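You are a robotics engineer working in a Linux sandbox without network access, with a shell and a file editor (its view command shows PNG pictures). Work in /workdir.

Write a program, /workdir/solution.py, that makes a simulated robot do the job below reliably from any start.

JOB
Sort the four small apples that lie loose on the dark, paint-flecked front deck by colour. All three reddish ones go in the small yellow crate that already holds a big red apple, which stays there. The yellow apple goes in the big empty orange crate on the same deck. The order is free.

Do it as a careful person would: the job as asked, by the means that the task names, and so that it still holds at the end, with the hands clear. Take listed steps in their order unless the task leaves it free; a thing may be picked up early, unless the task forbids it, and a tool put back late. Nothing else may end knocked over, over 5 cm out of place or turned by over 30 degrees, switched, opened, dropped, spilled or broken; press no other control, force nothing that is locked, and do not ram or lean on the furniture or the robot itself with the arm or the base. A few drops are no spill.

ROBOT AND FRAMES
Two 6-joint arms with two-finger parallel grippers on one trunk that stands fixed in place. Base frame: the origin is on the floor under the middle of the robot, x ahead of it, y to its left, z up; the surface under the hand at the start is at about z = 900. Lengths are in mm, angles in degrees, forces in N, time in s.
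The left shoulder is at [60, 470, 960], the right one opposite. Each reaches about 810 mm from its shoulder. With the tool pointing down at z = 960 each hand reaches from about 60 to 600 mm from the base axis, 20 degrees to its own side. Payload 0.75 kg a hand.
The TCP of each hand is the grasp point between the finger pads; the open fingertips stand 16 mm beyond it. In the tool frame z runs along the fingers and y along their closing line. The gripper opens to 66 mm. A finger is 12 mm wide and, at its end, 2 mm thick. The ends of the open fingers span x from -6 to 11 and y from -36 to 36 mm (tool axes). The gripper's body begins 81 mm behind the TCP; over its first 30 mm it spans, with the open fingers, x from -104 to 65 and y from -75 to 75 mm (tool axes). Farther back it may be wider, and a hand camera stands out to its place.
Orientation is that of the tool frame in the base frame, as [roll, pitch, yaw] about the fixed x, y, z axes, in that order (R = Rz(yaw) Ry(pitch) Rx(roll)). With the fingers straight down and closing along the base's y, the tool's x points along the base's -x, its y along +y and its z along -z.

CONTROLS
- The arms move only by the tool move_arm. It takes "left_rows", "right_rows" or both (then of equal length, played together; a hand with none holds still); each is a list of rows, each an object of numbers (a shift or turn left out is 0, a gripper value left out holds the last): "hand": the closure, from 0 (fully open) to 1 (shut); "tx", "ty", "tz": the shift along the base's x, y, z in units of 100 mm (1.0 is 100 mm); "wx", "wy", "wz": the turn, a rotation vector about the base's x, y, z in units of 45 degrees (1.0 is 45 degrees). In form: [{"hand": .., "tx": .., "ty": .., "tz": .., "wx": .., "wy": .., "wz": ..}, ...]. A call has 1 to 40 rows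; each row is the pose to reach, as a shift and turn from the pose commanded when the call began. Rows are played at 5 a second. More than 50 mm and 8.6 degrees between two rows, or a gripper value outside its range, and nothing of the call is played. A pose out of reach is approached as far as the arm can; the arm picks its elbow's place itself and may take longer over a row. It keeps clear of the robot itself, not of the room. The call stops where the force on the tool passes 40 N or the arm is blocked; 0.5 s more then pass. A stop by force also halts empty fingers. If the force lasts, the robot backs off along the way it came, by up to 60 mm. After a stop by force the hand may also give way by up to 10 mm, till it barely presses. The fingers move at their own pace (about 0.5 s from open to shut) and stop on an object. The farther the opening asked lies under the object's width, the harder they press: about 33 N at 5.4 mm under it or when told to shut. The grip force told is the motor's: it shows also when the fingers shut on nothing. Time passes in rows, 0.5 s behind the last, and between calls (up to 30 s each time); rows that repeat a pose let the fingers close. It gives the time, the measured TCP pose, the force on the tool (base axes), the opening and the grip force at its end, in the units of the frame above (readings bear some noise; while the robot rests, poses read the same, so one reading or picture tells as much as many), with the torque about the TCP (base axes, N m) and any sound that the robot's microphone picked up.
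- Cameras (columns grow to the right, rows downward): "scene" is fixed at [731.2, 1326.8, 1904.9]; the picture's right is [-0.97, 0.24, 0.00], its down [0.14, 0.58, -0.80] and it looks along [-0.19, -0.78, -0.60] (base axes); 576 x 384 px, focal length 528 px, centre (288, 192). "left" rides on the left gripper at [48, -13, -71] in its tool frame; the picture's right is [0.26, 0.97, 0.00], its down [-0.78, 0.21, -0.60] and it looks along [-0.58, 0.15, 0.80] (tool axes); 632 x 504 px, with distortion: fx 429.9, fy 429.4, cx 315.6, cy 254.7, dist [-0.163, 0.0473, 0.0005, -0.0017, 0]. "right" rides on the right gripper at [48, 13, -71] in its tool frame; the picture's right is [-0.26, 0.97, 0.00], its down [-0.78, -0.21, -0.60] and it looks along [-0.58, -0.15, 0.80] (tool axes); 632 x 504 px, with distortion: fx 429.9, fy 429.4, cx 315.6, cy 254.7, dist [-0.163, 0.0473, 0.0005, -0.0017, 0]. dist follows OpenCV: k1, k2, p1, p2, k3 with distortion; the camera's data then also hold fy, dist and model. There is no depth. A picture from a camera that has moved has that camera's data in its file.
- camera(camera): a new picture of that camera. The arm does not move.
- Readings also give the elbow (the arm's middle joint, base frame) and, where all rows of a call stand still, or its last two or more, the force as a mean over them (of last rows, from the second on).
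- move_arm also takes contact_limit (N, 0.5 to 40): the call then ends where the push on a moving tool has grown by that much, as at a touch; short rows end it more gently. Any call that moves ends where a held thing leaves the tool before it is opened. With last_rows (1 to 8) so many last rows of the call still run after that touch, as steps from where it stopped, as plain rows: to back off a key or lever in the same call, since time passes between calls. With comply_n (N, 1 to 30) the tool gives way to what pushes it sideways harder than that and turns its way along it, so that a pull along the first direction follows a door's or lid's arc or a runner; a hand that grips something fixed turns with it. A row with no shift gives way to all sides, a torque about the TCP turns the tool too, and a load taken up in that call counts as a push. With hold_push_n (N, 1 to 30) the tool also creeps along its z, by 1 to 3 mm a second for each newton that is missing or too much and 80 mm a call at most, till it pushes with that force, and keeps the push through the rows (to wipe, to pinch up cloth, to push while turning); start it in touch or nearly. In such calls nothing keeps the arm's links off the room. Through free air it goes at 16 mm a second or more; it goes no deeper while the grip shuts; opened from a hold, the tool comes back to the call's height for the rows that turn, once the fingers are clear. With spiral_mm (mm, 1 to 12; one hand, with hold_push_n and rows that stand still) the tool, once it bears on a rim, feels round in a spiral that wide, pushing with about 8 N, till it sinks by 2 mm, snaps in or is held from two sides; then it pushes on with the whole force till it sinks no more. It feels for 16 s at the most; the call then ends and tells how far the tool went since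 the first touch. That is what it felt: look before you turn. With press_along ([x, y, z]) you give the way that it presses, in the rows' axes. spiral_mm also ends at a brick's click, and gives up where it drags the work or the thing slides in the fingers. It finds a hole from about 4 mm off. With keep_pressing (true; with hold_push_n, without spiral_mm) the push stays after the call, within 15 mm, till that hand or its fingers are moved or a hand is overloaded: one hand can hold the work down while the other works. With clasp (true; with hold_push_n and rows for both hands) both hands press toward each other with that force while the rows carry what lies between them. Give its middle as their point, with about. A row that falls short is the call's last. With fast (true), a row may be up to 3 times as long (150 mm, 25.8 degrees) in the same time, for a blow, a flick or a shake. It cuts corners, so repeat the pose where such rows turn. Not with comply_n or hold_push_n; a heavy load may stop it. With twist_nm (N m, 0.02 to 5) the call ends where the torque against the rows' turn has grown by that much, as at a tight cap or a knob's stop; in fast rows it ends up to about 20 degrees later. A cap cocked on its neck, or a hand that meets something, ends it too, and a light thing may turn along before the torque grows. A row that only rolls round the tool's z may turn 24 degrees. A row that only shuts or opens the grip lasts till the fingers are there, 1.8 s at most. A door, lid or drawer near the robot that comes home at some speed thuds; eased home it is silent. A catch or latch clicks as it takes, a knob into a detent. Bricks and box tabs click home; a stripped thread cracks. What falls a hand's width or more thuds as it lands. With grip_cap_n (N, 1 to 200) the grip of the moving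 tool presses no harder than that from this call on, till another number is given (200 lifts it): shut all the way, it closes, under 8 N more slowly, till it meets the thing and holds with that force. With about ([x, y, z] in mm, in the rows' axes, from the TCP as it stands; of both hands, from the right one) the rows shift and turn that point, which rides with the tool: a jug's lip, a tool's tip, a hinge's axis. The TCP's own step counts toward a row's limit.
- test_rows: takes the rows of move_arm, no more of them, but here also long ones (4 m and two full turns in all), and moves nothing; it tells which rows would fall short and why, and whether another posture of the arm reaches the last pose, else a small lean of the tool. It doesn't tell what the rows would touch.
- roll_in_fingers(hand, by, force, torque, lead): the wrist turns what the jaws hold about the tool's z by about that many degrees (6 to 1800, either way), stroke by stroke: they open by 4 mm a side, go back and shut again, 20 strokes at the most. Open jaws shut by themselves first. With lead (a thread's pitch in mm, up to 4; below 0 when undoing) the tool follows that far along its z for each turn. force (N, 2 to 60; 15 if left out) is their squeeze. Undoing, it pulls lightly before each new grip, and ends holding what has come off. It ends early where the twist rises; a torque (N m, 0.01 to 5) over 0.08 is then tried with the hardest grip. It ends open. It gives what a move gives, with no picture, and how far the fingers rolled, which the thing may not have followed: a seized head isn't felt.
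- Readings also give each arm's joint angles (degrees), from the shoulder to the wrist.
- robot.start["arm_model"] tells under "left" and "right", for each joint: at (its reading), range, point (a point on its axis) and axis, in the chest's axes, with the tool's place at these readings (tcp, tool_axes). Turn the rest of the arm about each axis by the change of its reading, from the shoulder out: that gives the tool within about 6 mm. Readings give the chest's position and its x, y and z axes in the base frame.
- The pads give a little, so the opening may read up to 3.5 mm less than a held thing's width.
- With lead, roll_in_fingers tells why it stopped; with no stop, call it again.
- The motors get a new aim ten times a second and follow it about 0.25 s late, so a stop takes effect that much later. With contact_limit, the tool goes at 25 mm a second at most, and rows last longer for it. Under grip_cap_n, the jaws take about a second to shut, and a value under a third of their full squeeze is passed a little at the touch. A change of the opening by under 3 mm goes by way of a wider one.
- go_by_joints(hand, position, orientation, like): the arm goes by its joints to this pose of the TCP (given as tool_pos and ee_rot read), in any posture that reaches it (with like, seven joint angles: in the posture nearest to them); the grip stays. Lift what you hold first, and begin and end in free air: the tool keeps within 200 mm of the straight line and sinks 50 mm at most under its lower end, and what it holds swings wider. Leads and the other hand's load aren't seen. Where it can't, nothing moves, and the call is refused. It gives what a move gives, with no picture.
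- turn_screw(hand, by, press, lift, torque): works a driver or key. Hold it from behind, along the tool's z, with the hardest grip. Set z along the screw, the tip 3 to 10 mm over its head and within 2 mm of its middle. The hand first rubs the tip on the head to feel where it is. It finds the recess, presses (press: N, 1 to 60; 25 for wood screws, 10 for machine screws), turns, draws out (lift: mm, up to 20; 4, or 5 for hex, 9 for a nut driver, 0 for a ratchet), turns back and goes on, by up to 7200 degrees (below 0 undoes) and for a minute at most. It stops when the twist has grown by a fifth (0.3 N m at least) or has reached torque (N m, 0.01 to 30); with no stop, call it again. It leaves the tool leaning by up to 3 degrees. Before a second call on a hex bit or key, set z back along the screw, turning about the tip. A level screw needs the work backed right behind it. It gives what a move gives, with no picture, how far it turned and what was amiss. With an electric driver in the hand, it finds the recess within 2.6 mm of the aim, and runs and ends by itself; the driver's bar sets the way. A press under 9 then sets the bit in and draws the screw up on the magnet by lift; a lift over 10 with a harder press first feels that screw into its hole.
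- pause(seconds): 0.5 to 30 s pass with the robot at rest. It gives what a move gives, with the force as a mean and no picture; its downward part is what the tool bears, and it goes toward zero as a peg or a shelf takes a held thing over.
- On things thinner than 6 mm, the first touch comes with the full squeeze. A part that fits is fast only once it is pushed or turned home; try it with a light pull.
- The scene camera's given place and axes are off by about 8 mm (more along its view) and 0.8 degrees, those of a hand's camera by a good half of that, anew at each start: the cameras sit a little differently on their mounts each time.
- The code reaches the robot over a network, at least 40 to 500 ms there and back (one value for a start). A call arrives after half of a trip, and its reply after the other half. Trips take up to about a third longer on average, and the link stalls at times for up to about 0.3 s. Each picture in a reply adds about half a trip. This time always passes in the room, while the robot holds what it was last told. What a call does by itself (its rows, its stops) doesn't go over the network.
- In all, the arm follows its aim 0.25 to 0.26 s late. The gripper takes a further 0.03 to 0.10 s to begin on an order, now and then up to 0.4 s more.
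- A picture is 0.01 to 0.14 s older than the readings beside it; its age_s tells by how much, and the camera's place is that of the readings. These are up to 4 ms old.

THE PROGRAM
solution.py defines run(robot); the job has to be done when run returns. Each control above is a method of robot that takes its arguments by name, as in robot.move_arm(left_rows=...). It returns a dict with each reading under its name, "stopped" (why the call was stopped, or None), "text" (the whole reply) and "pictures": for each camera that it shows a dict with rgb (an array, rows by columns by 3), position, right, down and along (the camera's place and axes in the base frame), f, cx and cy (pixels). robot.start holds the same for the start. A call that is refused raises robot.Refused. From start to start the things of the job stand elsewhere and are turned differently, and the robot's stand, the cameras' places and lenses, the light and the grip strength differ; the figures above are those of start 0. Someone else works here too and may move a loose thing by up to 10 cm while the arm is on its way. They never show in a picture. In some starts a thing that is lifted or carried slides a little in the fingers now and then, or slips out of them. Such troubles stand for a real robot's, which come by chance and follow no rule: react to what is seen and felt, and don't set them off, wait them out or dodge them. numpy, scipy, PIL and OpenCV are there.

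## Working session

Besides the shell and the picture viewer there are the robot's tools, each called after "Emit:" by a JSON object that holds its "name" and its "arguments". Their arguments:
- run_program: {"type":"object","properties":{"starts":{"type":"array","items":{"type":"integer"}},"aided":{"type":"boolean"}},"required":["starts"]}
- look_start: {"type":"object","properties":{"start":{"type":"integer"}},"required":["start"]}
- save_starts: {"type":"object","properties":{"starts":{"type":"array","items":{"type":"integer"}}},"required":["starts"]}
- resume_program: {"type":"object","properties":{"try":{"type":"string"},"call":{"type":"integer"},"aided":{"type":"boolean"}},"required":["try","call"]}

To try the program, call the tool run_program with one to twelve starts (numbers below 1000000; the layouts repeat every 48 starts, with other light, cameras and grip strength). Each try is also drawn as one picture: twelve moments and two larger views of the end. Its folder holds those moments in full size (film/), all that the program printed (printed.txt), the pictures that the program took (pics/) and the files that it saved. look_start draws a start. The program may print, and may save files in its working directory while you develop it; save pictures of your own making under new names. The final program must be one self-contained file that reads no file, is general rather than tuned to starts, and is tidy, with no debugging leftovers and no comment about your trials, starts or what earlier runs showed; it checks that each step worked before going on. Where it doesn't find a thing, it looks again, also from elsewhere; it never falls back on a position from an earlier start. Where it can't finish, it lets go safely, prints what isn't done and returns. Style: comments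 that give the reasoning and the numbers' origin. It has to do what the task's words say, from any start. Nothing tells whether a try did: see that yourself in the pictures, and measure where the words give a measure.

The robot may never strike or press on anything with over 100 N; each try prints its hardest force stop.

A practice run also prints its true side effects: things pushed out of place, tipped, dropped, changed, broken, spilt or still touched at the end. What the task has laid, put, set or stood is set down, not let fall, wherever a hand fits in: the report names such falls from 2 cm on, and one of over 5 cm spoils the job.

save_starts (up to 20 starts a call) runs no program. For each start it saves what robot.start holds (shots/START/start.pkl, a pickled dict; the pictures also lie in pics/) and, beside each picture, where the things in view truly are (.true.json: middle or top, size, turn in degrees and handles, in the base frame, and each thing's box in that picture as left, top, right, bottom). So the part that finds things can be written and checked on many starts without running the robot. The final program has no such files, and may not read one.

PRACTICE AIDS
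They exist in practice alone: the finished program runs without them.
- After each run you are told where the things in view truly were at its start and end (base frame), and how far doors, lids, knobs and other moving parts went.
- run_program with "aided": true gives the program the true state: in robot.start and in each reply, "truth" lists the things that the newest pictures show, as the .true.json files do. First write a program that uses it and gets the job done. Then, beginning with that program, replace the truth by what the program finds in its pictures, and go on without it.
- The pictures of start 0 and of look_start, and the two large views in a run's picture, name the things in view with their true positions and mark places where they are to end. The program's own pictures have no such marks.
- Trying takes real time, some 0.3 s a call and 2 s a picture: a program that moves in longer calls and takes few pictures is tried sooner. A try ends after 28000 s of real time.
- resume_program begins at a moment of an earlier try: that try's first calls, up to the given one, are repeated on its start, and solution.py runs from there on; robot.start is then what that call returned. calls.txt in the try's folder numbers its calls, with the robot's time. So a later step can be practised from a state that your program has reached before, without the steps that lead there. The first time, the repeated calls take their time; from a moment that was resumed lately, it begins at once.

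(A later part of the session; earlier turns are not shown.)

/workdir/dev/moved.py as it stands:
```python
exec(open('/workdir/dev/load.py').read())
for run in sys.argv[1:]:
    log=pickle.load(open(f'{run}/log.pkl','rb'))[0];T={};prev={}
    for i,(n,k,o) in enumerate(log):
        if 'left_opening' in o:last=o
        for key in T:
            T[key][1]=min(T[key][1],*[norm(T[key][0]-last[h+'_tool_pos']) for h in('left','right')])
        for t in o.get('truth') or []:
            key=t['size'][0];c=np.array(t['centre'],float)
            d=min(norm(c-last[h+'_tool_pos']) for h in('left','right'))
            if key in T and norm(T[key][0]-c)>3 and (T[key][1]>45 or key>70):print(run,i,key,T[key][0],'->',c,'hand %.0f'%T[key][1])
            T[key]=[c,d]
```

Emit:
{"name": "run_program", "arguments": {"starts": [0,3,5,7,8,10,12,14,16,17,18,19], "aided": true}}

```text
start 0: the program ran to its end; ended at 420 s after 160 calls; force stops 0; side effects: none; picture: runs/011_start0/film.png
truly, at the start (base frame, mm): undersized apple middle [488.0, -71.0, 929.0], turned 29.0 degrees; yellow picking crate middle [685.0, -170.0, 942.0], turned 90.0 degrees; undersized apple middle [484.0, -260.0, 929.0], turned -157.0 degrees; undersized apple middle [490.0, -160.0, 931.0], turned 176.0 degrees; undersized apple middle [516.0, 41.0, 927.0], turned -10.0 degrees; crate middle [557.0, 407.0, 950.0], turned -53.0 degrees; apple middle [735.0, -271.0, 945.0], turned 90.0 degrees
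truly, at the end (base frame, mm): undersized apple middle [638.0, -249.0, 936.0], turned -38.0 degrees; yellow picking crate middle [685.0, -170.0, 942.0], turned 90.0 degrees; undersized apple middle [703.0, -110.0, 936.0], turned -158.0 degrees; undersized apple middle [704.0, -179.0, 938.0], turned -135.0 degrees; undersized apple middle [605.0, 460.0, 934.0], turned 20.0 degrees; crate middle [557.0, 407.0, 950.0], turned -53.0 degrees; apple middle [735.0, -271.0, 945.0], turned 90.0 degrees
All four apples are sorted.

start 3: the program ran to its end; ended at 420 s after 162 calls; force stops 0; side effects: none; picture: runs/011_start3/film.png
truly, at the start (base frame, mm): undersized apple middle [451.0, -64.0, 929.0], turned 80.0 degrees; yellow picking crate middle [661.0, -170.0, 942.0], turned 90.0 degrees; undersized apple middle [468.0, -305.0, 929.0], turned 118.0 degrees; undersized apple middle [443.0, -171.0, 931.0], turned -17.0 degrees; undersized apple middle [460.0, 60.0, 927.0], turned 65.0 degrees; crate middle [624.0, 315.0, 950.0], turned 3.0 degrees; apple middle [711.0, -271.0, 945.0], turned 90.0 degrees
truly, at the end (base frame, mm): undersized apple middle [618.0, -249.0, 936.0], turned 83.0 degrees; yellow picking crate middle [661.0, -170.0, 942.0], turned 90.0 degrees; undersized apple middle [687.0, -154.0, 936.0], turned 117.0 degrees; undersized apple middle [613.0, -164.0, 938.0], turned 24.0 degrees; undersized apple middle [468.0, 261.0, 934.0], turned -55.0 degrees; crate middle [624.0, 315.0, 950.0], turned 3.0 degrees; apple middle [711.0, -271.0, 945.0], turned 90.0 degrees
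All four apples are sorted.

start 5: the program ran to its end; ended at 423 s after 156 calls; force stops 0; side effects: none; picture: runs/011_start5/film.png
truly, at the start (base frame, mm): undersized apple middle [389.0, -129.0, 929.0], turned -7.0 degrees; yellow picking crate middle [646.0, -222.0, 942.0], turned 28.0 degrees; undersized apple middle [377.0, -338.0, 929.0], turned 174.0 degrees; undersized apple middle [378.0, -224.0, 931.0], turned 51.0 degrees; undersized apple middle [370.0, -40.0, 927.0], turned 42.0 degrees; crate middle [622.0, 347.0, 950.0], turned 136.0 degrees; apple middle [580.0, -313.0, 945.0], turned 28.0 degrees
truly, at the end (base frame, mm): undersized apple middle [552.0, -202.0, 936.0], turned -114.0 degrees; yellow picking crate middle [646.0, -222.0, 942.0], turned 28.0 degrees; undersized apple middle [643.0, -241.0, 936.0], turned 176.0 degrees; undersized apple middle [684.0, -163.0, 938.0], turned 69.0 degrees; undersized apple middle [616.0, 422.0, 934.0], turned 101.0 degrees; crate middle [622.0, 347.0, 950.0], turned 135.0 degrees; apple middle [580.0, -313.0, 945.0], turned 28.0 degrees
All four apples are sorted.

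start 7: the program ran to its end; ended at 444 s after 153 calls; force stops 0; side effects: none; picture: runs/011_start7/film.png
truly, at the start (base frame, mm): undersized apple middle [404.0, -73.0, 929.0], turned 179.0 degrees; yellow picking crate middle [600.0, -161.0, 942.0], turned 90.0 degrees; undersized apple middle [403.0, -283.0, 929.0], turned 67.0 degrees; undersized apple middle [417.0, -168.0, 931.0], turned 43.0 degrees; undersized apple middle [398.0, 14.0, 927.0], turned -160.0 degrees; crate middle [612.0, 305.0, 950.0], turned -10.0 degrees; apple middle [650.0, -261.0, 945.0], turned 90.0 degrees
truly, at the end (base frame, mm): undersized apple middle [541.0, -231.0, 936.0], turned -141.0 degrees; yellow picking crate middle [600.0, -161.0, 942.0], turned 90.0 degrees; undersized apple middle [580.0, -180.0, 936.0], turned 87.0 degrees; undersized apple middle [594.0, -81.0, 938.0], turned 78.0 degrees; undersized apple middle [550.0, 329.0, 934.0], turned -114.0 degrees; crate middle [612.0, 305.0, 950.0], turned -10.0 degrees; apple middle [650.0, -261.0, 945.0], turned 90.0 degrees
All four apples are sorted.

start 8: the program ran to its end; ended at 448 s after 160 calls; force stops 0; side effects: none; picture: runs/011_start8/film.png
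truly, at the start (base frame, mm): undersized apple middle [419.0, -142.0, 929.0], turned 174.0 degrees; yellow picking crate middle [633.0, -220.0, 942.0], turned 90.0 degrees; undersized apple middle [447.0, -335.0, 929.0], turned 140.0 degrees; undersized apple middle [423.0, -232.0, 931.0], turned -2.0 degrees; undersized apple middle [426.0, -55.0, 927.0], turned -30.0 degrees; crate middle [571.0, 394.0, 950.0], turned -158.0 degrees; apple middle [683.0, -321.0, 945.0], turned 90.0 degrees
truly, at the end (base frame, mm): undersized apple middle [573.0, -289.0, 936.0], turned 130.0 degrees; yellow picking crate middle [633.0, -220.0, 942.0], turned 90.0 degrees; undersized apple middle [614.0, -233.0, 936.0], turned 169.0 degrees; undersized apple middle [590.0, -147.0, 938.0], turned 33.0 degrees; undersized apple middle [579.0, 327.0, 934.0], turned 12.0 degrees; crate middle [571.0, 394.0, 950.0], turned -158.0 degrees; apple middle [683.0, -321.0, 945.0], turned 90.0 degrees
All four apples are sorted.

start 10: the program ran to its end; ended at 413 s after 160 calls; force stops 0; side effects: none; picture: runs/011_start10/film.png
truly, at the start (base frame, mm): undersized apple middle [436.0, -87.0, 929.0], turned 2.0 degrees; yellow picking crate middle [644.0, -174.0, 942.0], turned 90.0 degrees; undersized apple middle [438.0, -266.0, 929.0], turned 71.0 degrees; undersized apple middle [445.0, -178.0, 931.0], turned -78.0 degrees; undersized apple middle [453.0, 25.0, 927.0], turned 111.0 degrees; crate middle [602.0, 374.0, 950.0], turned -72.0 degrees; apple middle [695.0, -274.0, 945.0], turned 90.0 degrees
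truly, at the end (base frame, mm): undersized apple middle [595.0, -253.0, 936.0], turned 33.0 degrees; yellow picking crate middle [644.0, -174.0, 942.0], turned 90.0 degrees; undersized apple middle [602.0, -164.0, 936.0], turned 152.0 degrees; undersized apple middle [664.0, -82.0, 938.0], turned -119.0 degrees; undersized apple middle [647.0, 479.0, 934.0], turned 162.0 degrees; crate middle [602.0, 374.0, 950.0], turned -72.0 degrees; apple middle [695.0, -274.0, 945.0], turned 90.0 degrees
All four apples are sorted.

start 12: the program ran to its end; ended at 437 s after 163 calls; force stops 0; side effects: none; picture: runs/011_start12/film.png
truly, at the start (base frame, mm): undersized apple middle [465.0, -199.0, 929.0], turned 178.0 degrees; yellow picking crate middle [672.0, -281.0, 942.0], turned 77.0 degrees; undersized apple middle [459.0, -381.0, 929.0], turned 90.0 degrees; undersized apple middle [446.0, -295.0, 931.0], turned -104.0 degrees; undersized apple middle [468.0, 53.0, 927.0], turned 121.0 degrees; crate middle [472.0, 365.0, 950.0], turned 172.0 degrees; apple middle [697.0, -391.0, 945.0], turned 77.0 degrees
truly, at the end (base frame, mm): undersized apple middle [601.0, -341.0, 936.0], turned -52.0 degrees; yellow picking crate middle [672.0, -281.0, 942.0], turned 77.0 degrees; undersized apple middle [652.0, -293.0, 936.0], turned 167.0 degrees; undersized apple middle [704.0, -203.0, 938.0], turned -123.0 degrees; undersized apple middle [418.0, 427.0, 934.0], turned 150.0 degrees; crate middle [472.0, 365.0, 950.0], turned 172.0 degrees; apple middle [697.0, -391.0, 945.0], turned 77.0 degrees
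All four apples are sorted.

start 14: the program ran to its end; ended at 396 s after 157 calls; force stops 0; side effects: none; picture: runs/011_start14/film.png
truly, at the start (base frame, mm): undersized apple middle [436.0, -94.0, 929.0], turned 87.0 degrees; yellow picking crate middle [651.0, -170.0, 942.0], turned 90.0 degrees; undersized apple middle [423.0, -290.0, 929.0], turned 61.0 degrees; undersized apple middle [453.0, -180.0, 931.0], turned 90.0 degrees; undersized apple middle [462.0, 13.0, 927.0], turned 42.0 degrees; crate middle [537.0, 405.0, 950.0], turned -20.0 degrees; apple middle [701.0, -271.0, 945.0], turned 90.0 degrees
truly, at the end (base frame, mm): undersized apple middle [604.0, -246.0, 936.0], turned -29.0 degrees; yellow picking crate middle [651.0, -170.0, 942.0], turned 90.0 degrees; undersized apple middle [654.0, -102.0, 936.0], turned 64.0 degrees; undersized apple middle [657.0, -181.0, 938.0], turned 58.0 degrees; undersized apple middle [433.0, 399.0, 934.0], turned 76.0 degrees; crate middle [537.0, 405.0, 950.0], turned -20.0 degrees; apple middle [701.0, -271.0, 945.0], turned 90.0 degrees
All four apples are sorted.

start 16: the program ran to its end; ended at 369 s after 154 calls; force stops 0; side effects: none; picture: runs/011_start16/film.png
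truly, at the start (base frame, mm): undersized apple middle [442.0, -183.0, 929.0], turned -160.0 degrees; yellow picking crate middle [623.0, -270.0, 942.0], turned 90.0 degrees; undersized apple middle [420.0, -394.0, 929.0], turned 58.0 degrees; undersized apple middle [437.0, -282.0, 931.0], turned 131.0 degrees; undersized apple middle [430.0, -76.0, 927.0], turned 29.0 degrees; crate middle [585.0, 398.0, 950.0], turned -2.0 degrees; apple middle [673.0, -370.0, 945.0], turned 90.0 degrees
truly, at the end (base frame, mm): undersized apple middle [569.0, -344.0, 936.0], turned -162.0 degrees; yellow picking crate middle [623.0, -270.0, 942.0], turned 90.0 degrees; undersized apple middle [560.0, -250.0, 936.0], turned 44.0 degrees; undersized apple middle [669.0, -181.0, 938.0], turned -140.0 degrees; undersized apple middle [650.0, 337.0, 934.0], turned 72.0 degrees; crate middle [585.0, 398.0, 950.0], turned -2.0 degrees; apple middle [673.0, -370.0, 945.0], turned 90.0 degrees
All four apples are sorted.

start 17: the program ran to its end; ended at 405 s after 156 calls; force stops 0; side effects: none; picture: runs/011_start17/film.png
truly, at the start (base frame, mm): undersized apple middle [372.0, -90.0, 929.0], turned -127.0 degrees; yellow picking crate middle [624.0, -153.0, 942.0], turned 80.0 degrees; undersized apple middle [377.0, -268.0, 929.0], turned 109.0 degrees; undersized apple middle [399.0, -180.0, 931.0], turned 90.0 degrees; undersized apple middle [410.0, 26.0, 927.0], turned 52.0 degrees; crate middle [501.0, 366.0, 950.0], turned -163.0 degrees; apple middle [656.0, -261.0, 945.0], turned 80.0 degrees
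truly, at the end (base frame, mm): undersized apple middle [549.0, -216.0, 936.0], turned 169.0 degrees; yellow picking crate middle [624.0, -153.0, 942.0], turned 80.0 degrees; undersized apple middle [600.0, -175.0, 936.0], turned 111.0 degrees; undersized apple middle [638.0, -102.0, 938.0], turned 70.0 degrees; undersized apple middle [425.0, 338.0, 934.0], turned 79.0 degrees; crate middle [501.0, 366.0, 950.0], turned -163.0 degrees; apple middle [656.0, -261.0, 945.0], turned 80.0 degrees
All four apples are sorted.

start 18: the program ran to its end; ended at 391 s after 157 calls; force stops 0; side effects: none; picture: runs/011_start18/film.png
truly, at the start (base frame, mm): undersized apple middle [408.0, -37.0, 929.0], turned -30.0 degrees; yellow picking crate middle [600.0, -143.0, 942.0], turned 90.0 degrees; undersized apple middle [394.0, -281.0, 929.0], turned 66.0 degrees; undersized apple middle [390.0, -174.0, 931.0], turned 177.0 degrees; undersized apple middle [402.0, 71.0, 927.0], turned -76.0 degrees; crate middle [626.0, 320.0, 950.0], turned 174.0 degrees; apple middle [650.0, -244.0, 945.0], turned 90.0 degrees
truly, at the end (base frame, mm): undersized apple middle [563.0, -214.0, 936.0], turned -87.0 degrees; yellow picking crate middle [600.0, -143.0, 942.0], turned 90.0 degrees; undersized apple middle [584.0, -146.0, 936.0], turned 78.0 degrees; undersized apple middle [611.0, -47.0, 938.0], turned -104.0 degrees; undersized apple middle [543.0, 333.0, 934.0], turned -53.0 degrees; crate middle [626.0, 320.0, 950.0], turned 174.0 degrees; apple middle [650.0, -244.0, 945.0], turned 90.0 degrees
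All four apples are sorted.

start 19: the program ran to its end; ended at 382 s after 155 calls; force stops 0; side effects: none; picture: runs/011_start19/film.png
truly, at the start (base frame, mm): undersized apple middle [340.0, 54.0, 929.0], turned -37.0 degrees; yellow picking crate middle [634.0, -20.0, 942.0], turned 49.0 degrees; undersized apple middle [344.0, -186.0, 929.0], turned 87.0 degrees; undersized apple middle [367.0, -67.0, 931.0], turned 11.0 degrees; undersized apple middle [363.0, 152.0, 927.0], turned -149.0 degrees; crate middle [518.0, 483.0, 950.0], turned 170.0 degrees; apple middle [605.0, -129.0, 945.0], turned 49.0 degrees
truly, at the end (base frame, mm): undersized apple middle [650.0, -45.0, 935.0], turned -52.0 degrees; yellow picking crate middle [633.0, -21.0, 942.0], turned 49.0 degrees; undersized apple middle [589.0, -12.0, 935.0], turned 148.0 degrees; undersized apple middle [534.0, -79.0, 938.0], turned 87.0 degrees; undersized apple middle [598.0, 520.0, 934.0], turned -87.0 degrees; crate middle [518.0, 483.0, 950.0], turned 170.0 degrees; apple middle [608.0, -132.0, 945.0], turned 48.0 degrees
All four apples are sorted.
```

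```bash
cd /workdir; python dev/moved.py runs/011*; for r in runs/011*; do echo $r; grep -E 'SETBACK|STOP|moved|align|grip|held|put|down|TRUE \[' $r/dbg.txt | sed -e 's/\[array.*TRUE/TRUE/' | cut -c1-170; done
```

```text
runs/011_start19 118 60.0 [645. -43. 935.] -> [650. -45. 935.] hand 70
runs/011_start19 147 80.0 [ 605. -130.  945.] -> [ 608. -132.  945.] hand 86
runs/011_start7 145 66.0 [601. -87. 940.] -> [594. -81. 938.] hand 45
runs/011_start0
#35 align 0y:48/48 0o:47/48 1y:35/35 2y:30/30 3y:33/33 3o:7/8 4y:25/27 5o:30/31 6y:24/24 6o:37/38 7y:30/30 7o:9/9 8y:17/17 8o:31/31
#35 calib [-0.1 -0.1  0.  -0.3  0.8  0.7  0.8 -1.   2.4 -0.1 -0.3  0. ] [ 0.5 -0.   0.  -1.6  0.2 -1.   0.7  1.7  3.4  0.1 -0.6 -0. ] TRUE [-0.2  1.3  0. ] [-0.2 -0.1 -0.
#51   grip 54.6 [-0.1 -0.1 -2.3] [ 10.5 -13.3  11.3]
#52   held  RELERR [ 6.8 -2.2  1.4] tilt 4
#57   put 0.3 gap 20.9 20.9 spot [601.8 459.6 934.4] tip 0.7 lean 22.7 q [-1. 25. 82. -0. 50.  1.] 255.2 54.6
#60   down  [-1.   1.4 -1.3] [2.6 1.4 4.7] 54.6 RELERR [4.1 0.4 0.9] tilt 4
#80   grip 54.8 [ 0.7 -0.5 -0. ] [-1.7 -1.2  5.9]
#81   held  RELERR [-2.   1.5 -0.5] tilt 1
#87   put 1.3 gap 16.2 15.3 spot [ 639.9 -251.6  935. ] tip 3.9 lean 17.7 q [  24.   49.   38.  -11.   79. -156.] 161.7 54.6
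#90   down  [1.  0.1 2.7] [-0.4 -0.9  6. ] 54.6 RELERR [-0.   2.  -0.7] tilt 4
#112   grip 56.1 [-0.3  0.1  0.7] [0.5 1.4 8.1]
#113   held  RELERR [-5.1 -1.3 -1.6] tilt 0
#118   put 2.4 gap 14.2 14.3 spot [ 704.  -113.7  935.6] tip 13.3 lean 53.3 q [30. 54. 43. -4. 30. 12.] 137.9 56.1
#121   down  [-0.  -0.6  6.5] [-16.4 -10.7   6.2] 56.1 RELERR [-7.2 -0.2 -4.1] tilt 14
#140   grip 63.8 [ 1.3 -0.1  1.5] [-2.7 -3.3  4.8]
#141   held  RELERR [4.2 2.7 1. ] tilt 4
#146   put 2.4 gap 11.2 11.2 spot [ 698.1 -184.   937.8] tip 6.9 lean 40.3 q [25. 50. 42. -2. 48. -0.] 151.6 63.8
#149   down  [ 0.8 -1.8  1.8] [5.1 1.5 6.2] 63.8 RELERR [1.  5.  0.4] tilt 11
runs/011_start10
#34 align 0y:47/48 0o:48/48 1y:9/9 2y:37/39 2o:8/8 3y:28/29 3o:4/4 4y:27/28 5o:29/29 6y:12/14 6o:27/28 7y:31/31 7o:9/9 8y:12/13 8o:37/37
#34 calib [-0.1 -0.2  0.3  0.1 -0.3  0.6 -0.6 -1.2  0.8 -0.3  0.5  0. ] [ 0.1 -0.1  0.   0.2  0.8  1.   2.2 -1.5  1.5 -0.1 -0.4  0. ] TRUE [-1.3  1.  -0.4] [ 0.6 -0.  -0.
#50   grip 53.6 [-2.1  1.3 -2.4] [-16.9  19.4  -0.3]
#51   held  RELERR [-0.5 -0.1  0.1] tilt 3
#56   put 0.3 gap 20.7 20.7 spot [645.8 478.  934.4] tip 0.3 lean 14.1 q [ 1. 40. 56.  0. 71. -0.] 204.0 53.6
#59   down  [-0.1  1.2 -0.4] [ 4.6 -0.7  5.8] 53.6 RELERR [-0.6 -0.4  0. ] tilt 3
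#81   grip 53.3 [ 1.2  0.6 -2.9] [-11.6 -13.3  -0.1]
#82   held  RELERR [ 1.4 -2.4 -0.7] tilt 0
#86   put 0.5 gap 15.7 16.2 spot [ 593.3 -253.8  935.4] tip 1.4 lean 7.4 q [  23.   43.   48.   -3.   82. -158.] 188.4 53.3
#89   down  [ 1.  -0.1  0.6] [7.4 3.8 8.4] 53.3 RELERR [ 3.  -0.4  1. ] tilt 1
#110   grip 58.7 [0.2 0.3 2. ] [ 8.8  9.5 12.9]
#111   held  RELERR [ 1.3 -1.  -1. ] tilt 0
#116   put 0.8 gap 13.3 12.9 spot [ 599.5 -167.1  935.9] tip 2.2 lean 19.5 q [  33.   47.   43.  -10.   74. -144.] 172.0 58.3
#119   down  [ 1.5 -0.2  2.3] [-20.2 -12.2  -0.6] 58.3 RELERR [ 1.4  0.5 -1.3] tilt 2
#140   grip 63.7 [3.3 0.7 2.1] [ 2.3 -1.2 11. ]
#141   held  RELERR [2.7 3.4 1.1] tilt 4
#146   put 1.5 gap 13.8 13.8 spot [657.2 -90.6 937.6] tip 9.0 lean 44.8 q [33. 51. 43. -1. 42. -1.] 150.4 63.7
#149   down  [-0.6  0.1  1.7] [-1.8 -1.4  4.5] 63.7 RELERR [2.2 3.5 0.8] tilt 13
runs/011_start12
#36 align 0y:48/48 0o:33/47 1y:8/9 2y:37/38 3y:32/33 4y:31/33 5o:14/31 6y:13/13 6o:12/23 7y:28/28 7o:11/12 8y:15/15 8o:28/36
#36 calib [-0.1 -0.  -0.3 -0.8  1.1 -2.5  2.4 -1.6 -0.3 -0.4 -0.1 -0.1] [-2.1  0.2 -0.7  7.2 -2.  -3.3 -7.1  0.4  2.1 -1.5 -0.1 -0.1] TRUE [-2.   5.4  0.4] [ 2.3 -2.  -0.
#37 crate moved orange [-3.7  0.5  1.4] 68.8 93.8
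#52   grip 53.3 [-0.4  0.6 -1.9] [-0.2  1.2  6.7]
#53   held  RELERR [-1.9  3.2  0.6] tilt 4
#58   put 0.3 gap 20.8 20.8 spot [422.3 430.8 934.1] tip 0.2 lean 13.8 q [ -6.  -0. 117.  -1.  49.   4.] 303.8 53.3
#61   down  [ 0.6  0.7 -1.4] [2.3 2.1 9.2] 53.3 RELERR [-12.9  -2.9   2.4] tilt 5
#82   grip 54.0 [-0.1  0.3 -0.2] [0.5 0.1 6.9]
#83   held  RELERR [-0.7 -1.4 -0.5] tilt 0
#88   put 0.3 gap 16.1 16.2 spot [ 599.7 -346.3  935. ] tip 0.5 lean 0.2 q [  13.   43.   48.    0.   89. -152.] 189.7 54.0
#91   down  [-0.1  0.6  1.9] [-8.8 -2.1  3.1] 54.0 RELERR [ 3.4 -1.2 -0.9] tilt 1
#112   grip 57.4 [-0.4 -0.7  0.6] [2.4 1.6 9. ]
#113   held  RELERR [-2.2  4.8 -1.5] tilt 0
#118   put 0.2 gap 15.7 14.3 spot [ 655.9 -296.7  935.6] tip 3.8 lean 20.8 q [ 14.  45.  47.   7.  69. -13.] 180.8 57.4
#121   down  [ 0.7 -0.2  3.1] [10.6  3.2  9.8] 57.4 RELERR [-1.8 -3.  -1.7] tilt 4
#143   grip 64.0 [ 0.1 -0.1  0.9] [0.2 0.2 8. ]
#144   held  RELERR [2.  4.2 1.5] tilt 4
#149   put 0.6 gap 15.2 15.2 spot [ 702.  -213.6  937.6] tip 6.3 lean 40.4 q [ 19.  49.  45.  12.  47. -21.] 159.7 64.0
#152   down  [-0.7  0.3  2.1] [4.4 1.5 4.8] 64.0 RELERR [2.3 2.5 1.3] tilt 10
runs/011_start14
#33 align 0y:44/48 0o:30/30 1y:10/10 2y:25/25 3y:29/31 4y:34/38 5o:31/34 6y:14/14 6o:36/37 7y:35/35 7o:10/10 8y:17/17 8o:36/37
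#33 calib [-1.2  0.  -0.3  3.7  1.6  1.1  3.6 -0.7  1.1 -0.5  0.2  0. ] [-1.1 -0.3 -0.5  3.4 -2.6 -1.7 -4.6 -0.4 -4.8 -0.4 -0.2 -0. ] TRUE [-2.8 -2.4  0.4] [-5.1 -2.5 -0.
#49   grip 55.4 [0.4 0.4 0.6] [-3.1  3.3  4.1]
#50   held  RELERR [ 1.8 -0.1  1. ] tilt 4
#55   put 0.0 gap 23.3 23.3 spot [440.  399.6 934.1] tip 0.0 lean 19.3 q [-10.  -0. 116.   0.  45.  -1.] 302.8 55.1
#58   down  [-0.5  0.6 -1.6] [-1.4  0.5  3.7] 54.8 RELERR [-1.3  1.2  2.5] tilt 5
#78   grip 54.1 [-0.  -0.2 -1.1] [-0.1 -1.2  5.9]
#79   held  RELERR [-0.9  0.8  0.1] tilt 0
#85   put 0.4 gap 17.5 17.9 spot [ 603.9 -243.5  935.3] tip 2.8 lean 9.5 q [  24.   45.   46.   -4.   81. -156.] 183.4 49.8
#88   down  [ 0.8 -1.2 -2.1] [ 2.6 -0.6  5.3] 49.8 RELERR [-1.8  1.  10.8] tilt 7
#109   grip 54.5 [ 0.2  0.3 -0.1] [1.6 1.4 7.5]
#110   held  RELERR [-3.6 -2.9 -0.5] tilt 0
#115   put 0.7 gap 16.1 16.1 spot [660.3 -97.3 936.1] tip 6.5 lean 42.5 q [32. 51. 42.  2. 44.  0.] 150.0 52.5
#118   down  [-0.9 -0.1 -2.8] [4.9 2.4 4. ] 52.5 RELERR [-7.  -5.5  6.7] tilt 9
#138   grip 63.7 [1.5 0.4 1.9] [-1.4 -0.7  7.3]
#139   held  RELERR [3.7 4.2 1.8] tilt 4
#143   put 0.5 gap 16.5 16.5 spot [ 653.3 -179.5  937. ] tip 0.9 lean 31.5 q [ 25.  45.  48.   5.  56. -12.] 174.7 63.7
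#146   down  [ 0.1 -2.4  0.4] [-21.8 -10.9  -0.5] 63.7 RELERR [5.8 2.  0.6] tilt 4
runs/011_start16
#33 align 0y:40/48 0o:33/34 1y:22/23 2y:31/32 3y:34/35 4y:30/31 5o:26/26 6o:32/33 7y:28/31 7o:12/13 8o:34/34
#33 calib [ 0.3 -0.1  0.2 -1.5 -1.  -2.  -2.4 -0.7  1.5  0.2 -0.  -0. ] [-0.6  0.1  0.3  1.6  1.1  0.9  3.1  0.3  3.9  0.  -0.1  0. ] TRUE [-1.2  1.7 -0.1] [ 2.7 -0.3  0.
#50   grip 54.9 [ 0.9 -0.1  0.9] [ 1.1 -1.4  5.4]
#51   held  RELERR [ 1.  -0.6  0.4] tilt 4
#56   put 0.0 gap 23.8 23.8 spot [646.5 336.  933.9] tip 0.1 lean 29.7 q [-13.  33.  72.   0.  46.  -0.] 230.2 54.9
#59   down  [-0.6  1.9 -1. ] [-9.6  2.6  3.4] 54.9 RELERR [ 1.5 -0.9  1.1] tilt 3
#79   grip 52.9 [0.8 0.7 0. ] [-9.5 -6.5  1.4]
#80   held  RELERR [-1.8 -0.3 -0.5] tilt 0
#84   put 0.0 gap 18.8 18.7 spot [ 573.7 -345.8  935.4] tip 0.1 lean 0.3 q [13. 39. 55.  0. 86. 12.] 205.9 52.0
#87   down  [-0.9 -1.  -1.6] [-11.1  -1.7   0.4] 52.0 RELERR [-1.4  0.7  3.2] tilt 2
#106   grip 55.1 [ 0.6  0.1 -0.7] [ 0.  -0.2  7.5]
#107   held  RELERR [-1.8 -0.3 -1. ] tilt 0
#111   put 0.0 gap 16.7 16.9 spot [ 565.  -255.3  935.8] tip 1.0 lean 1.8 q [22. 43. 47.  1. 88. 25.] 188.7 53.6
#114   down  [-1.1  1.4 -1.6] [-2.  -2.   4.4] 53.6 RELERR [-1.2  1.7  2.9] tilt 5
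#134   grip 62.9 [ 1.1 -0.6  0.7] [0.3 0.9 6.4]
#135   held  RELERR [ 3.  -0.3 -0.4] tilt 4
#140   put 0.0 gap 20.2 20.2 spot [ 668.6 -186.   936.7] tip 0.1 lean 39.6 q [25. 44. 54. -2. 43.  6.] 181.1 62.9
#143   down  [-0.1 -0.7  2.2] [-0.7  0.9  5.4] 62.9 RELERR [1.2 3.6 0.1] tilt 4
runs/011_start17
#34 align 0y:47/48 0o:45/48 1y:11/13 2y:39/40 2o:6/6 3y:27/28 4y:22/27 5y:6/9 5o:19/32 6y:12/15 6o:20/26 7y:35/35 7o:10/10 8y:16/16 8o:32/33
#34 calib [-0.2 -0.1  0.4  0.3  1.3 -0.3  3.3  0.8  2.5  0.1  0.1 -0. ] [-1.2  0.2 -0.4  3.  -0.5 -1.5 -4.2 -0.   5.4 -0.3  0.5 -0. ] TRUE [ 1.6 -0.8 -0.1] [ 2.5 -3.1 -0.
#50   grip 55.6 [ 0.5 -0.1  0.5] [ 2.9 -2.8  8.8]
#51   held  RELERR [-2.   3.7 -1. ] tilt 3
#56   put 0.0 gap 23.2 23.2 spot [426.6 338.2 934.4] tip 0.0 lean 9.4 q [-20.   6. 109.   0.  56.  -1.] 298.2 55.6
#59   down  [-0.5  0.4 -0.9] [ 2.  -0.9  5.6] 55.6 RELERR [-3.5  1.8  0.5] tilt 4
#79   grip 53.3 [-0.7 -0.7 -0.7] [-10.9 -13.2  -0.3]
#80   held  RELERR [-1.7 -1.4 -0.6] tilt 0
#84   put 0.0 gap 15.9 15.9 spot [ 549.9 -216.6  935.2] tip 0.8 lean 0.3 q [27. 44. 47. -0. 89. 36.] 188.3 53.3
#87   down  [0.2 0.4 0.3] [-12.3  -6.2   4. ] 53.2 RELERR [-2.6  0.2  0.5] tilt 1
#106   grip 56.4 [-0.2  0.1 -0.2] [-1.1 -0.2  6.5]
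#107   held  RELERR [-1.9 -4.3 -1.1] tilt 0
#112   put 0.1 gap 14.5 14.5 spot [ 601.5 -169.6  936. ] tip 1.1 lean 19.3 q [28. 44. 47.  3. 69. -8.] 182.5 56.4
#115   down  [-0.8 -1.4  1.2] [-29.2 -15.8  -5. ] 56.4 RELERR [-2.1 -3.  -0.2] tilt 1
#136   grip 64.1 [2.6 0.1 1.8] [ 0.1 -0.9  8.2]
#137   held  RELERR [4.4 2.7 1.6] tilt 4
#142   put 0.8 gap 14.3 14.3 spot [ 633.2 -101.9  937.7] tip 2.4 lean 35.0 q [ 31.  50.  41.   8.  55. -18.] 155.7 64.1
#145   down  [-2.5 -0.9  0.5] [-28.1 -15.5  -6.1] 64.1 RELERR [4.4 1.7 2.8] tilt 2
runs/011_start18
#33 align 0y:42/43 0o:35/47 1y:11/11 2y:27/30 2o:10/10 3y:28/29 3o:4/4 4y:30/31 5y:21/22 5o:30/32 6y:22/22 6o:29/29 7o:5/22 8y:22/22 8o:41/41
#33 calib [-1.2  0.  -0.1  4.7  1.4  0.3  4.6 -3.7  2.5 -0.3 -0.2  0. ] [-1.7  0.7 -1.7  5.4 -1.4  1.  -7.9  1.  -3.6 -0.7 -0.3  0. ] TRUE [-1.3 -2.4 -0.1] [ 1.7 -4.4 -0.
#52   grip 57.0 [-0.4  1.4 -0.4] [-0.2  0.   6.6]
#53   held  RELERR [-1.2 -2.8  0.9] tilt 4
#57   put 0.0 gap 22.4 22.4 spot [545.6 338.1 933.8] tip 0.2 lean 2.9 q [-15.  31.  68.  -0.  78.   3.] 234.0 56.1
#60   down  [ 0.2  0.3 -0.2] [ 3.4 -1.9  4.6] 56.1 RELERR [-3.7 -0.9  2.4] tilt 5
#81   grip 55.5 [ 0.8 -0.4 -0.8] [ 9.  15.  13.7]
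#82   held  RELERR [-2.4 -2.9 -0.2] tilt 0
#86   put 0.1 gap 15.7 14.3 spot [ 563.6 -213.7  935.2] tip 1.9 lean 6.3 q [29. 44. 47. -5. 85. 55.] 186.8 55.5
#89   down  [ 1.  -0.5  2. ] [-14.3  -8.7   2.5] 55.5 RELERR [ 1.1  2.1 -0.2] tilt 2
#108   grip 55.2 [ 0.3 -0.1  1.3] [ 0.4 -0.1  6.9]
#109   held  RELERR [-2.8 -3.7 -0.9] tilt 0
#114   put 0.1 gap 16.7 16.4 spot [ 585.8 -140.7  936.1] tip 2.0 lean 19.0 q [ 32.  46.  45.   2.  71. -13.] 177.2 55.2
#117   down  [-0.4 -0.5 -0.3] [-4.5 -3.1  4.2] 55.2 RELERR [-0.7 -3.7  1.3] tilt 2
#137   grip 63.9 [ 1.7 -0.9  3.4] [0.6 2.1 7.1]
#138   held  RELERR [ 6.4 -0.9  0.2] tilt 4
#143   put 0.7 gap 14.7 13.9 spot [605.7 -48.3 937.3] tip 3.0 lean 39.3 q [ 35.  50.  42.  14.  51. -23.] 154.8 63.9
#146   down  [ 1.3 -1.9  0.2] [10.4  8.   8.3] 63.9 RELERR [3.1 4.1 1.4] tilt 6
runs/011_start19
#35 align 0y:48/48 0o:48/48 1y:21/22 2y:27/28 2o:4/5 3y:27/30 4y:12/25 4o:8/8 5y:8/11 5o:5/14 6y:8/12 6o:24/25 7y:12/12 7o:24/25 8y:9/9 8o:19/22
#35 calib [ 1.3 -0.7 -0.5  0.2 -0.2  2.2 -2.4 -2.3  0.1 -0.6 -0.4  0.1] [-0.   0.  -0.4 -1.6  2.2  1.2  7.6  2.7 -2.1  0.   0.2  0. ] TRUE [-5.4 -2.4 -0.1] [-0.4 -3.2 -0.
#49   grip 55.5 [-0.3  0.4 -0.5] [ 3.8 -3.3 10. ]
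#50   held  RELERR [3.4 3.9 1.1] tilt 3
#55   put 0.0 gap 23.1 23.1 spot [599.2 516.4 933.8] tip 0.0 lean 0.1 q [ 5. 39. 54.  0. 86. -1.] 205.0 55.5
#58   down  [-0.4  1.6  1.7] [3.6 0.7 5. ] 55.5 RELERR [0.1 6.9 0.6] tilt 3
#79   grip 54.7 [-1.  -0.2 -1.9] [ 4.1  8.1 -0.7]
#80   held  RELERR [ 12.7 -11.2  -0.6] tilt 1
#85   put 17.0 gap 5.5 5.5 spot [651.7  -3.3 943.8] tip 43.0 lean 58.2 q [ 40.  58.  36. -13.  29.   0.] 114.8 54.3
#88   down  [ 0.3 -0.4  4.2] [11.5 10.7  8.8] 54.3 RELERR [  7.6 -18.8 -12. ] tilt 43
#108   grip 54.7 [ 0.3  0.1 -0.5] [-4.1 -4.7  3.1]
#109   held  RELERR [ 7.4 -6.3 -1.8] tilt 0
#114   put 12.5 gap 7.1 7.1 spot [590.1  22.5 943.5] tip 49.6 lean 49.7 q [  41.   52.   41.   12.   37. -104.] 140.6 54.7
#117   down  [ 0.1 -3.   4.1] [-13.6 -12.7   4.4] 54.7 RELERR [ 16.4 -15.   -6.6] tilt 51
#137   grip 62.7 [ 0.2 -0.5  1.5] [ 4.2 10.1 13.1]
#138   held  RELERR [10.8 -4.3  0.3] tilt 4
#143   put 29.7 gap 3.2 3.2 spot [525.5 -68.4 950.9] tip 3.1 lean 19.2 q [ 38.  48.  37.   9.  79. -18.] 158.1 60.4
#146   down  [-0.1 -1.3 -0.3] [4.1 2.9 6.6] 60.4 RELERR [ 12.6 -14.6   4.4] tilt 10
runs/011_start3
#37 align 0y:36/48 0o:48/48 1y:15/15 2y:28/29 2o:8/9 3y:30/32 4y:28/30 5y:28/28 5o:34/35 6y:21/21 6o:40/41 7y:23/23 7o:43/43 8y:26/26 8o:44/44
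#37 calib [ 0.1 -0.1  0.2 -0.7 -0.7 -0.1  0.4  0.4  2.1  0.1 -0.1 -0. ] [-0.1 -0.1  0.1  0.1 -1.1  2.9 -2.8  0.5  2.3 -0.6 -0.1  0.1] TRUE [-2.9  0.5  0.1] [-2.4 -0.2 -0.
#52   grip 54.5 [ 1.  -0.3 -2.5] [ 4.1 -3.3  7.7]
#53   held  RELERR [1.9 0.2 0.7] tilt 4
#58   put 0.2 gap 19.3 19.7 spot [468.5 260.  934.6] tip 0.9 lean 9.2 q [-27.  30.  72.  -1.  87.  -5.] 241.5 54.5
#61   down  [ 0.8  1.5 -1. ] [-3.8  2.1  4. ] 54.5 RELERR [ 0.9 -0.2  0.5] tilt 3
#83   grip 54.7 [-0.4  0.2 -1.9] [11.  13.3 13.2]
#84   held  RELERR [ 2.4 -0.3 -0.8] tilt 1
#88   put 0.4 gap 15.3 15.2 spot [ 618.3 -249.4  935.3] tip 1.5 lean 14.4 q [  24.   44.   47.   -6.   75. -153.] 184.8 54.7
#91   down  [-0.4  0.7  0.6] [11.2  5.1 10.1] 54.7 RELERR [ 2.5 -0.7  0.1] tilt 2
#112   grip 54.2 [ 0.1  0.4 -0.4] [-1.9  0.7  4.6]
#113   held  RELERR [-6.9 -1.4 -2.4] tilt 0
#118   put 0.4 gap 16.6 16.6 spot [ 695.4 -154.7  935.9] tip 6.2 lean 46.4 q [27. 50. 47. -6. 37. 10.] 156.3 54.2
#121   down  [-0.7  1.4  5.1] [2.5 1.4 7.6] 54.2 RELERR [-7.1 -2.6 -2.9] tilt 7
#141   grip 63.4 [-0.2  1.4  0. ] [0.5 2.7 8.2]
#142   held  RELERR [0.3 0.5 1.6] tilt 4
#146   put 1.7 gap 12.4 12.5 spot [ 617.7 -162.6  937.4] tip 2.2 lean 20.4 q [  32.   51.   36.   -9.   75. -146.] 154.7 63.2
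#149   down  [-0.8 -0.7 -0.5] [-22.6 -14.3  -2. ] 63.2 RELERR [ 0.4 -1.2  2.1] tilt 5
runs/011_start5
#35 align 0y:38/39 0o:36/38 1y:14/15 2y:34/35 2o:10/10 3y:34/35 3o:3/4 4y:35/35 5o:30/30 6y:13/13 6o:41/42 7y:19/22 7o:4/4 8y:13/16 8o:32/34
#35 calib [-0.5 -0.3  0.4  2.2 -0.6 -3.6  0.2 -1.7  1.  -0.2 -0.1 -0.1] [ 0.6  0.1 -0.5 -1.5  0.8  1.2 -0.2  1.6 -0.  -0.1 -0.3  0. ] TRUE [-0.2 -2.2  0. ] [ 1.5 -1.5  0.
#51   grip 57.3 [-1.9  0.7 -4.7] [ 4.4 -7.6  6.6]
#52   held  RELERR [-5.5  0.2  0.6] tilt 4
#57   put 1.2 gap 18.3 18.3 spot [613.  423.  933.9] tip 0.2 lean 15.2 q [-5. 32. 69.  1. 64. -3.] 231.9 57.0
#60   down  [0.  1.1 1.1] [7.8 0.1 9.9] 57.0 RELERR [ 0.2 -0.7 -0.9] tilt 4
#80   grip 54.7 [ 0.3 -1.  -0.5] [1.  1.5 7.5]
#81   held  RELERR [-3.5  1.8 -0.3] tilt 0
#86   put 0.1 gap 15.4 15.2 spot [ 550.3 -203.3  935. ] tip 1.5 lean 2.1 q [29. 44. 46. -1. 88. 90.] 185.1 54.7
#89   down  [ 0.5 -0.1  1.1] [13.5  7.9 14.7] 54.7 RELERR [ 0.9  4.1 -0.1] tilt 2
#107   grip 58.9 [ 0.   0.8 -0.4] [ 2.3  1.7 10.7]
#108   held  RELERR [-3.1 -0.2 -1.1] tilt 0
#113   put 0.6 gap 15.9 15.9 spot [ 643.5 -236.7  935.8] tip 4.6 lean 20.7 q [22. 47. 42.  1. 70. -9.] 169.7 58.9
#116   down  [ 0.3 -0.6  2.9] [-8.7 -2.6  4.7] 58.9 RELERR [-3.6 -1.3 -1.7] tilt 4
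#136   grip 64.3 [2.4 0.3 0.5] [-1.3  2.2  9. ]
#137   held  RELERR [6.6 3.4 1.2] tilt 4
#142   put 1.3 gap 12.8 12.8 spot [ 678.4 -163.7  936.7] tip 4.7 lean 40.6 q [ 23.  51.  41.  18.  51. -33.] 148.8 64.3
#145   down  [-0.1 -1.3  1.5] [-7.2 -3.2  4.1] 64.3 RELERR [5.8 3.1 1.8] tilt 2
runs/011_start7
#31 align 0y:38/48 0o:29/29 1y:15/15 2y:41/41 2o:9/9 3y:33/34 4y:27/28 5y:35/38 5o:33/33 6y:17/17 6o:38/39 7y:15/15 7o:35/37 8y:15/15 8o:31/32
#31 calib [ 0.1 -0.1  0.3 -1.1 -1.1 -0.7 -1.   1.2  2.1 -0.3 -0.2 -0. ] [ 0.1 -0.1 -0.2 -1.  -1.9  0.1 -2.1  0.9  1.8  0.1  0.2  0. ] TRUE [-4.2  1.3  0.1] [-5.2  0.4  0.
#48   grip 54.7 [ 0.5 -0.1 -0.3] [ 1.2 -2.7  7.1]
#49   held  RELERR [1.2 1.3 0. ] tilt 3
#54   put 0.0 gap 22.8 22.8 spot [559.1 325.2 934. ] tip 0.1 lean 11.1 q [-16.  28.  75.  -0.  66.   1.] 245.4 54.4
#57   down  [ 0.2  0.4 -1.5] [ 1.4 -1.1  4.5] 54.4 RELERR [-3.1  2.8  2.5] tilt 6
#78   grip 54.2 [ 0.1  0.1 -1. ] [-7.6 -5.5  1.4]
#79   held  RELERR [-2.   1.1 -0.6] tilt 0
#84   put 0.1 gap 15.5 15.5 spot [ 546.9 -232.3  935.5] tip 2.2 lean 2.9 q [25. 43. 48.  3. 90. 18.] 190.2 54.2
#87   down  [0.1 0.1 1.4] [4.8 2.9 7.1] 54.2 RELERR [-1.5 -0.2  0.1] tilt 2
#106   grip 55.8 [-0.1  1.   0.1] [-3.7 -2.9  5.3]
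#107   held  RELERR [-1.4 -3.6  0.3] tilt 1
#112   put 0.4 gap 15.2 15.2 spot [ 586.4 -179.   936. ] tip 0.6 lean 15.9 q [ 27.  44.  47.   5.  74. -25.] 183.6 55.6
#115   down  [ 0.  -0.7  0.9] [-11.6  -4.4   1.9] 55.8 RELERR [-2.1 -2.5  0.1] tilt 1
#134   grip 63.7 [ 2.2 -0.   1.4] [0.6 0.7 7.8]
#135   held  RELERR [6.4 0.5 1.3] tilt 4
#139   put 0.2 gap 16.1 16.1 spot [607.1 -80.6 937.3] tip 2.6 lean 35.0 q [ 34.  47.  46.   6.  52. -10.] 167.3 63.7
#142   down  [-0.7 -1.1 -0.1] [-4.6 -2.7  4.2] 63.7 RELERR [5.3 3.5 1.7] tilt 1
runs/011_start8
#36 align 0y:45/48 0o:45/47 1y:16/17 2y:35/35 3y:35/36 4y:27/27 5o:24/36 6y:10/10 6o:28/33 7y:35/35 7o:1/7 8y:14/14 8o:32/39
#36 calib [ 0.2 -0.2 -0.1 -1.7 -1.  -1.8 -1.4 -1.2 -0.4  0.1  0.1 -0. ] [ 1.3  0.5 -0.7 -5.2 -1.1  2.3 -1.3  7.8  5.8  0.   0.1  0.1] TRUE [-4.3  6.   0.2] [-2.2  2.8  0.
#53   grip 54.5 [-0.2  1.  -1.3] [ 11.4 -18.7  11.9]
#54   held  RELERR [-2.8 -6.6  0.4] tilt 4
#59   put 0.2 gap 21.1 21.1 spot [582.5 328.1 933.4] tip 0.3 lean 27.0 q [-16.  24.  87.   1.  42.  -3.] 260.6 54.5
#62   down  [-0.2  1.3 -0.7] [3.4 0.4 6.8] 54.5 RELERR [-1.5 -6.1  2.4] tilt 5
#83   grip 54.8 [-0.8  0.2  0.1] [-4.6 -5.3  4.6]
#84   held  RELERR [ 0.2 -3.1 -0.4] tilt 0
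#88   put 0.0 gap 16.5 16.4 spot [ 579.4 -290.9  934.8] tip 0.2 lean 1.7 q [19. 43. 48. -0. 87. 17.] 191.1 54.7
#91   down  [ 0.5 -1.4  1.9] [2.6 0.5 9.1] 54.7 RELERR [-2.2 -2.2 -0.7] tilt 0
#110   grip 57.9 [-0.2  0.8 -1.5] [-1.5  0.2  6.4]
#111   held  RELERR [-2.8 -2.8 -1.6] tilt 0
#116   put 0.1 gap 15.4 15.4 spot [ 620.1 -232.5  935.3] tip 1.9 lean 17.6 q [ 21.  45.  45.   6.  73. -26.] 177.9 57.9
#119   down  [-1.  -0.8  3.3] [-20.8  -8.3   0.9] 57.9 RELERR [-2.2 -4.1 -1.6] tilt 2
#140   grip 62.4 [ 0.4 -0.3 -2.1] [-5.6 -3.4  3.9]
#141   held  RELERR [-1.8 -1.3  1.7] tilt 4
#145   put 0.6 gap 14.7 14.6 spot [ 597.5 -151.8  937. ] tip 1.6 lean 19.5 q [  33.   47.   42.   -8.   73. -151.] 169.1 62.4
#148   down  [-1.1 -1.7  0.6] [-25.3 -16.6  -3.2] 62.4 RELERR [-0.8  0.1  1.4] tilt 5
```

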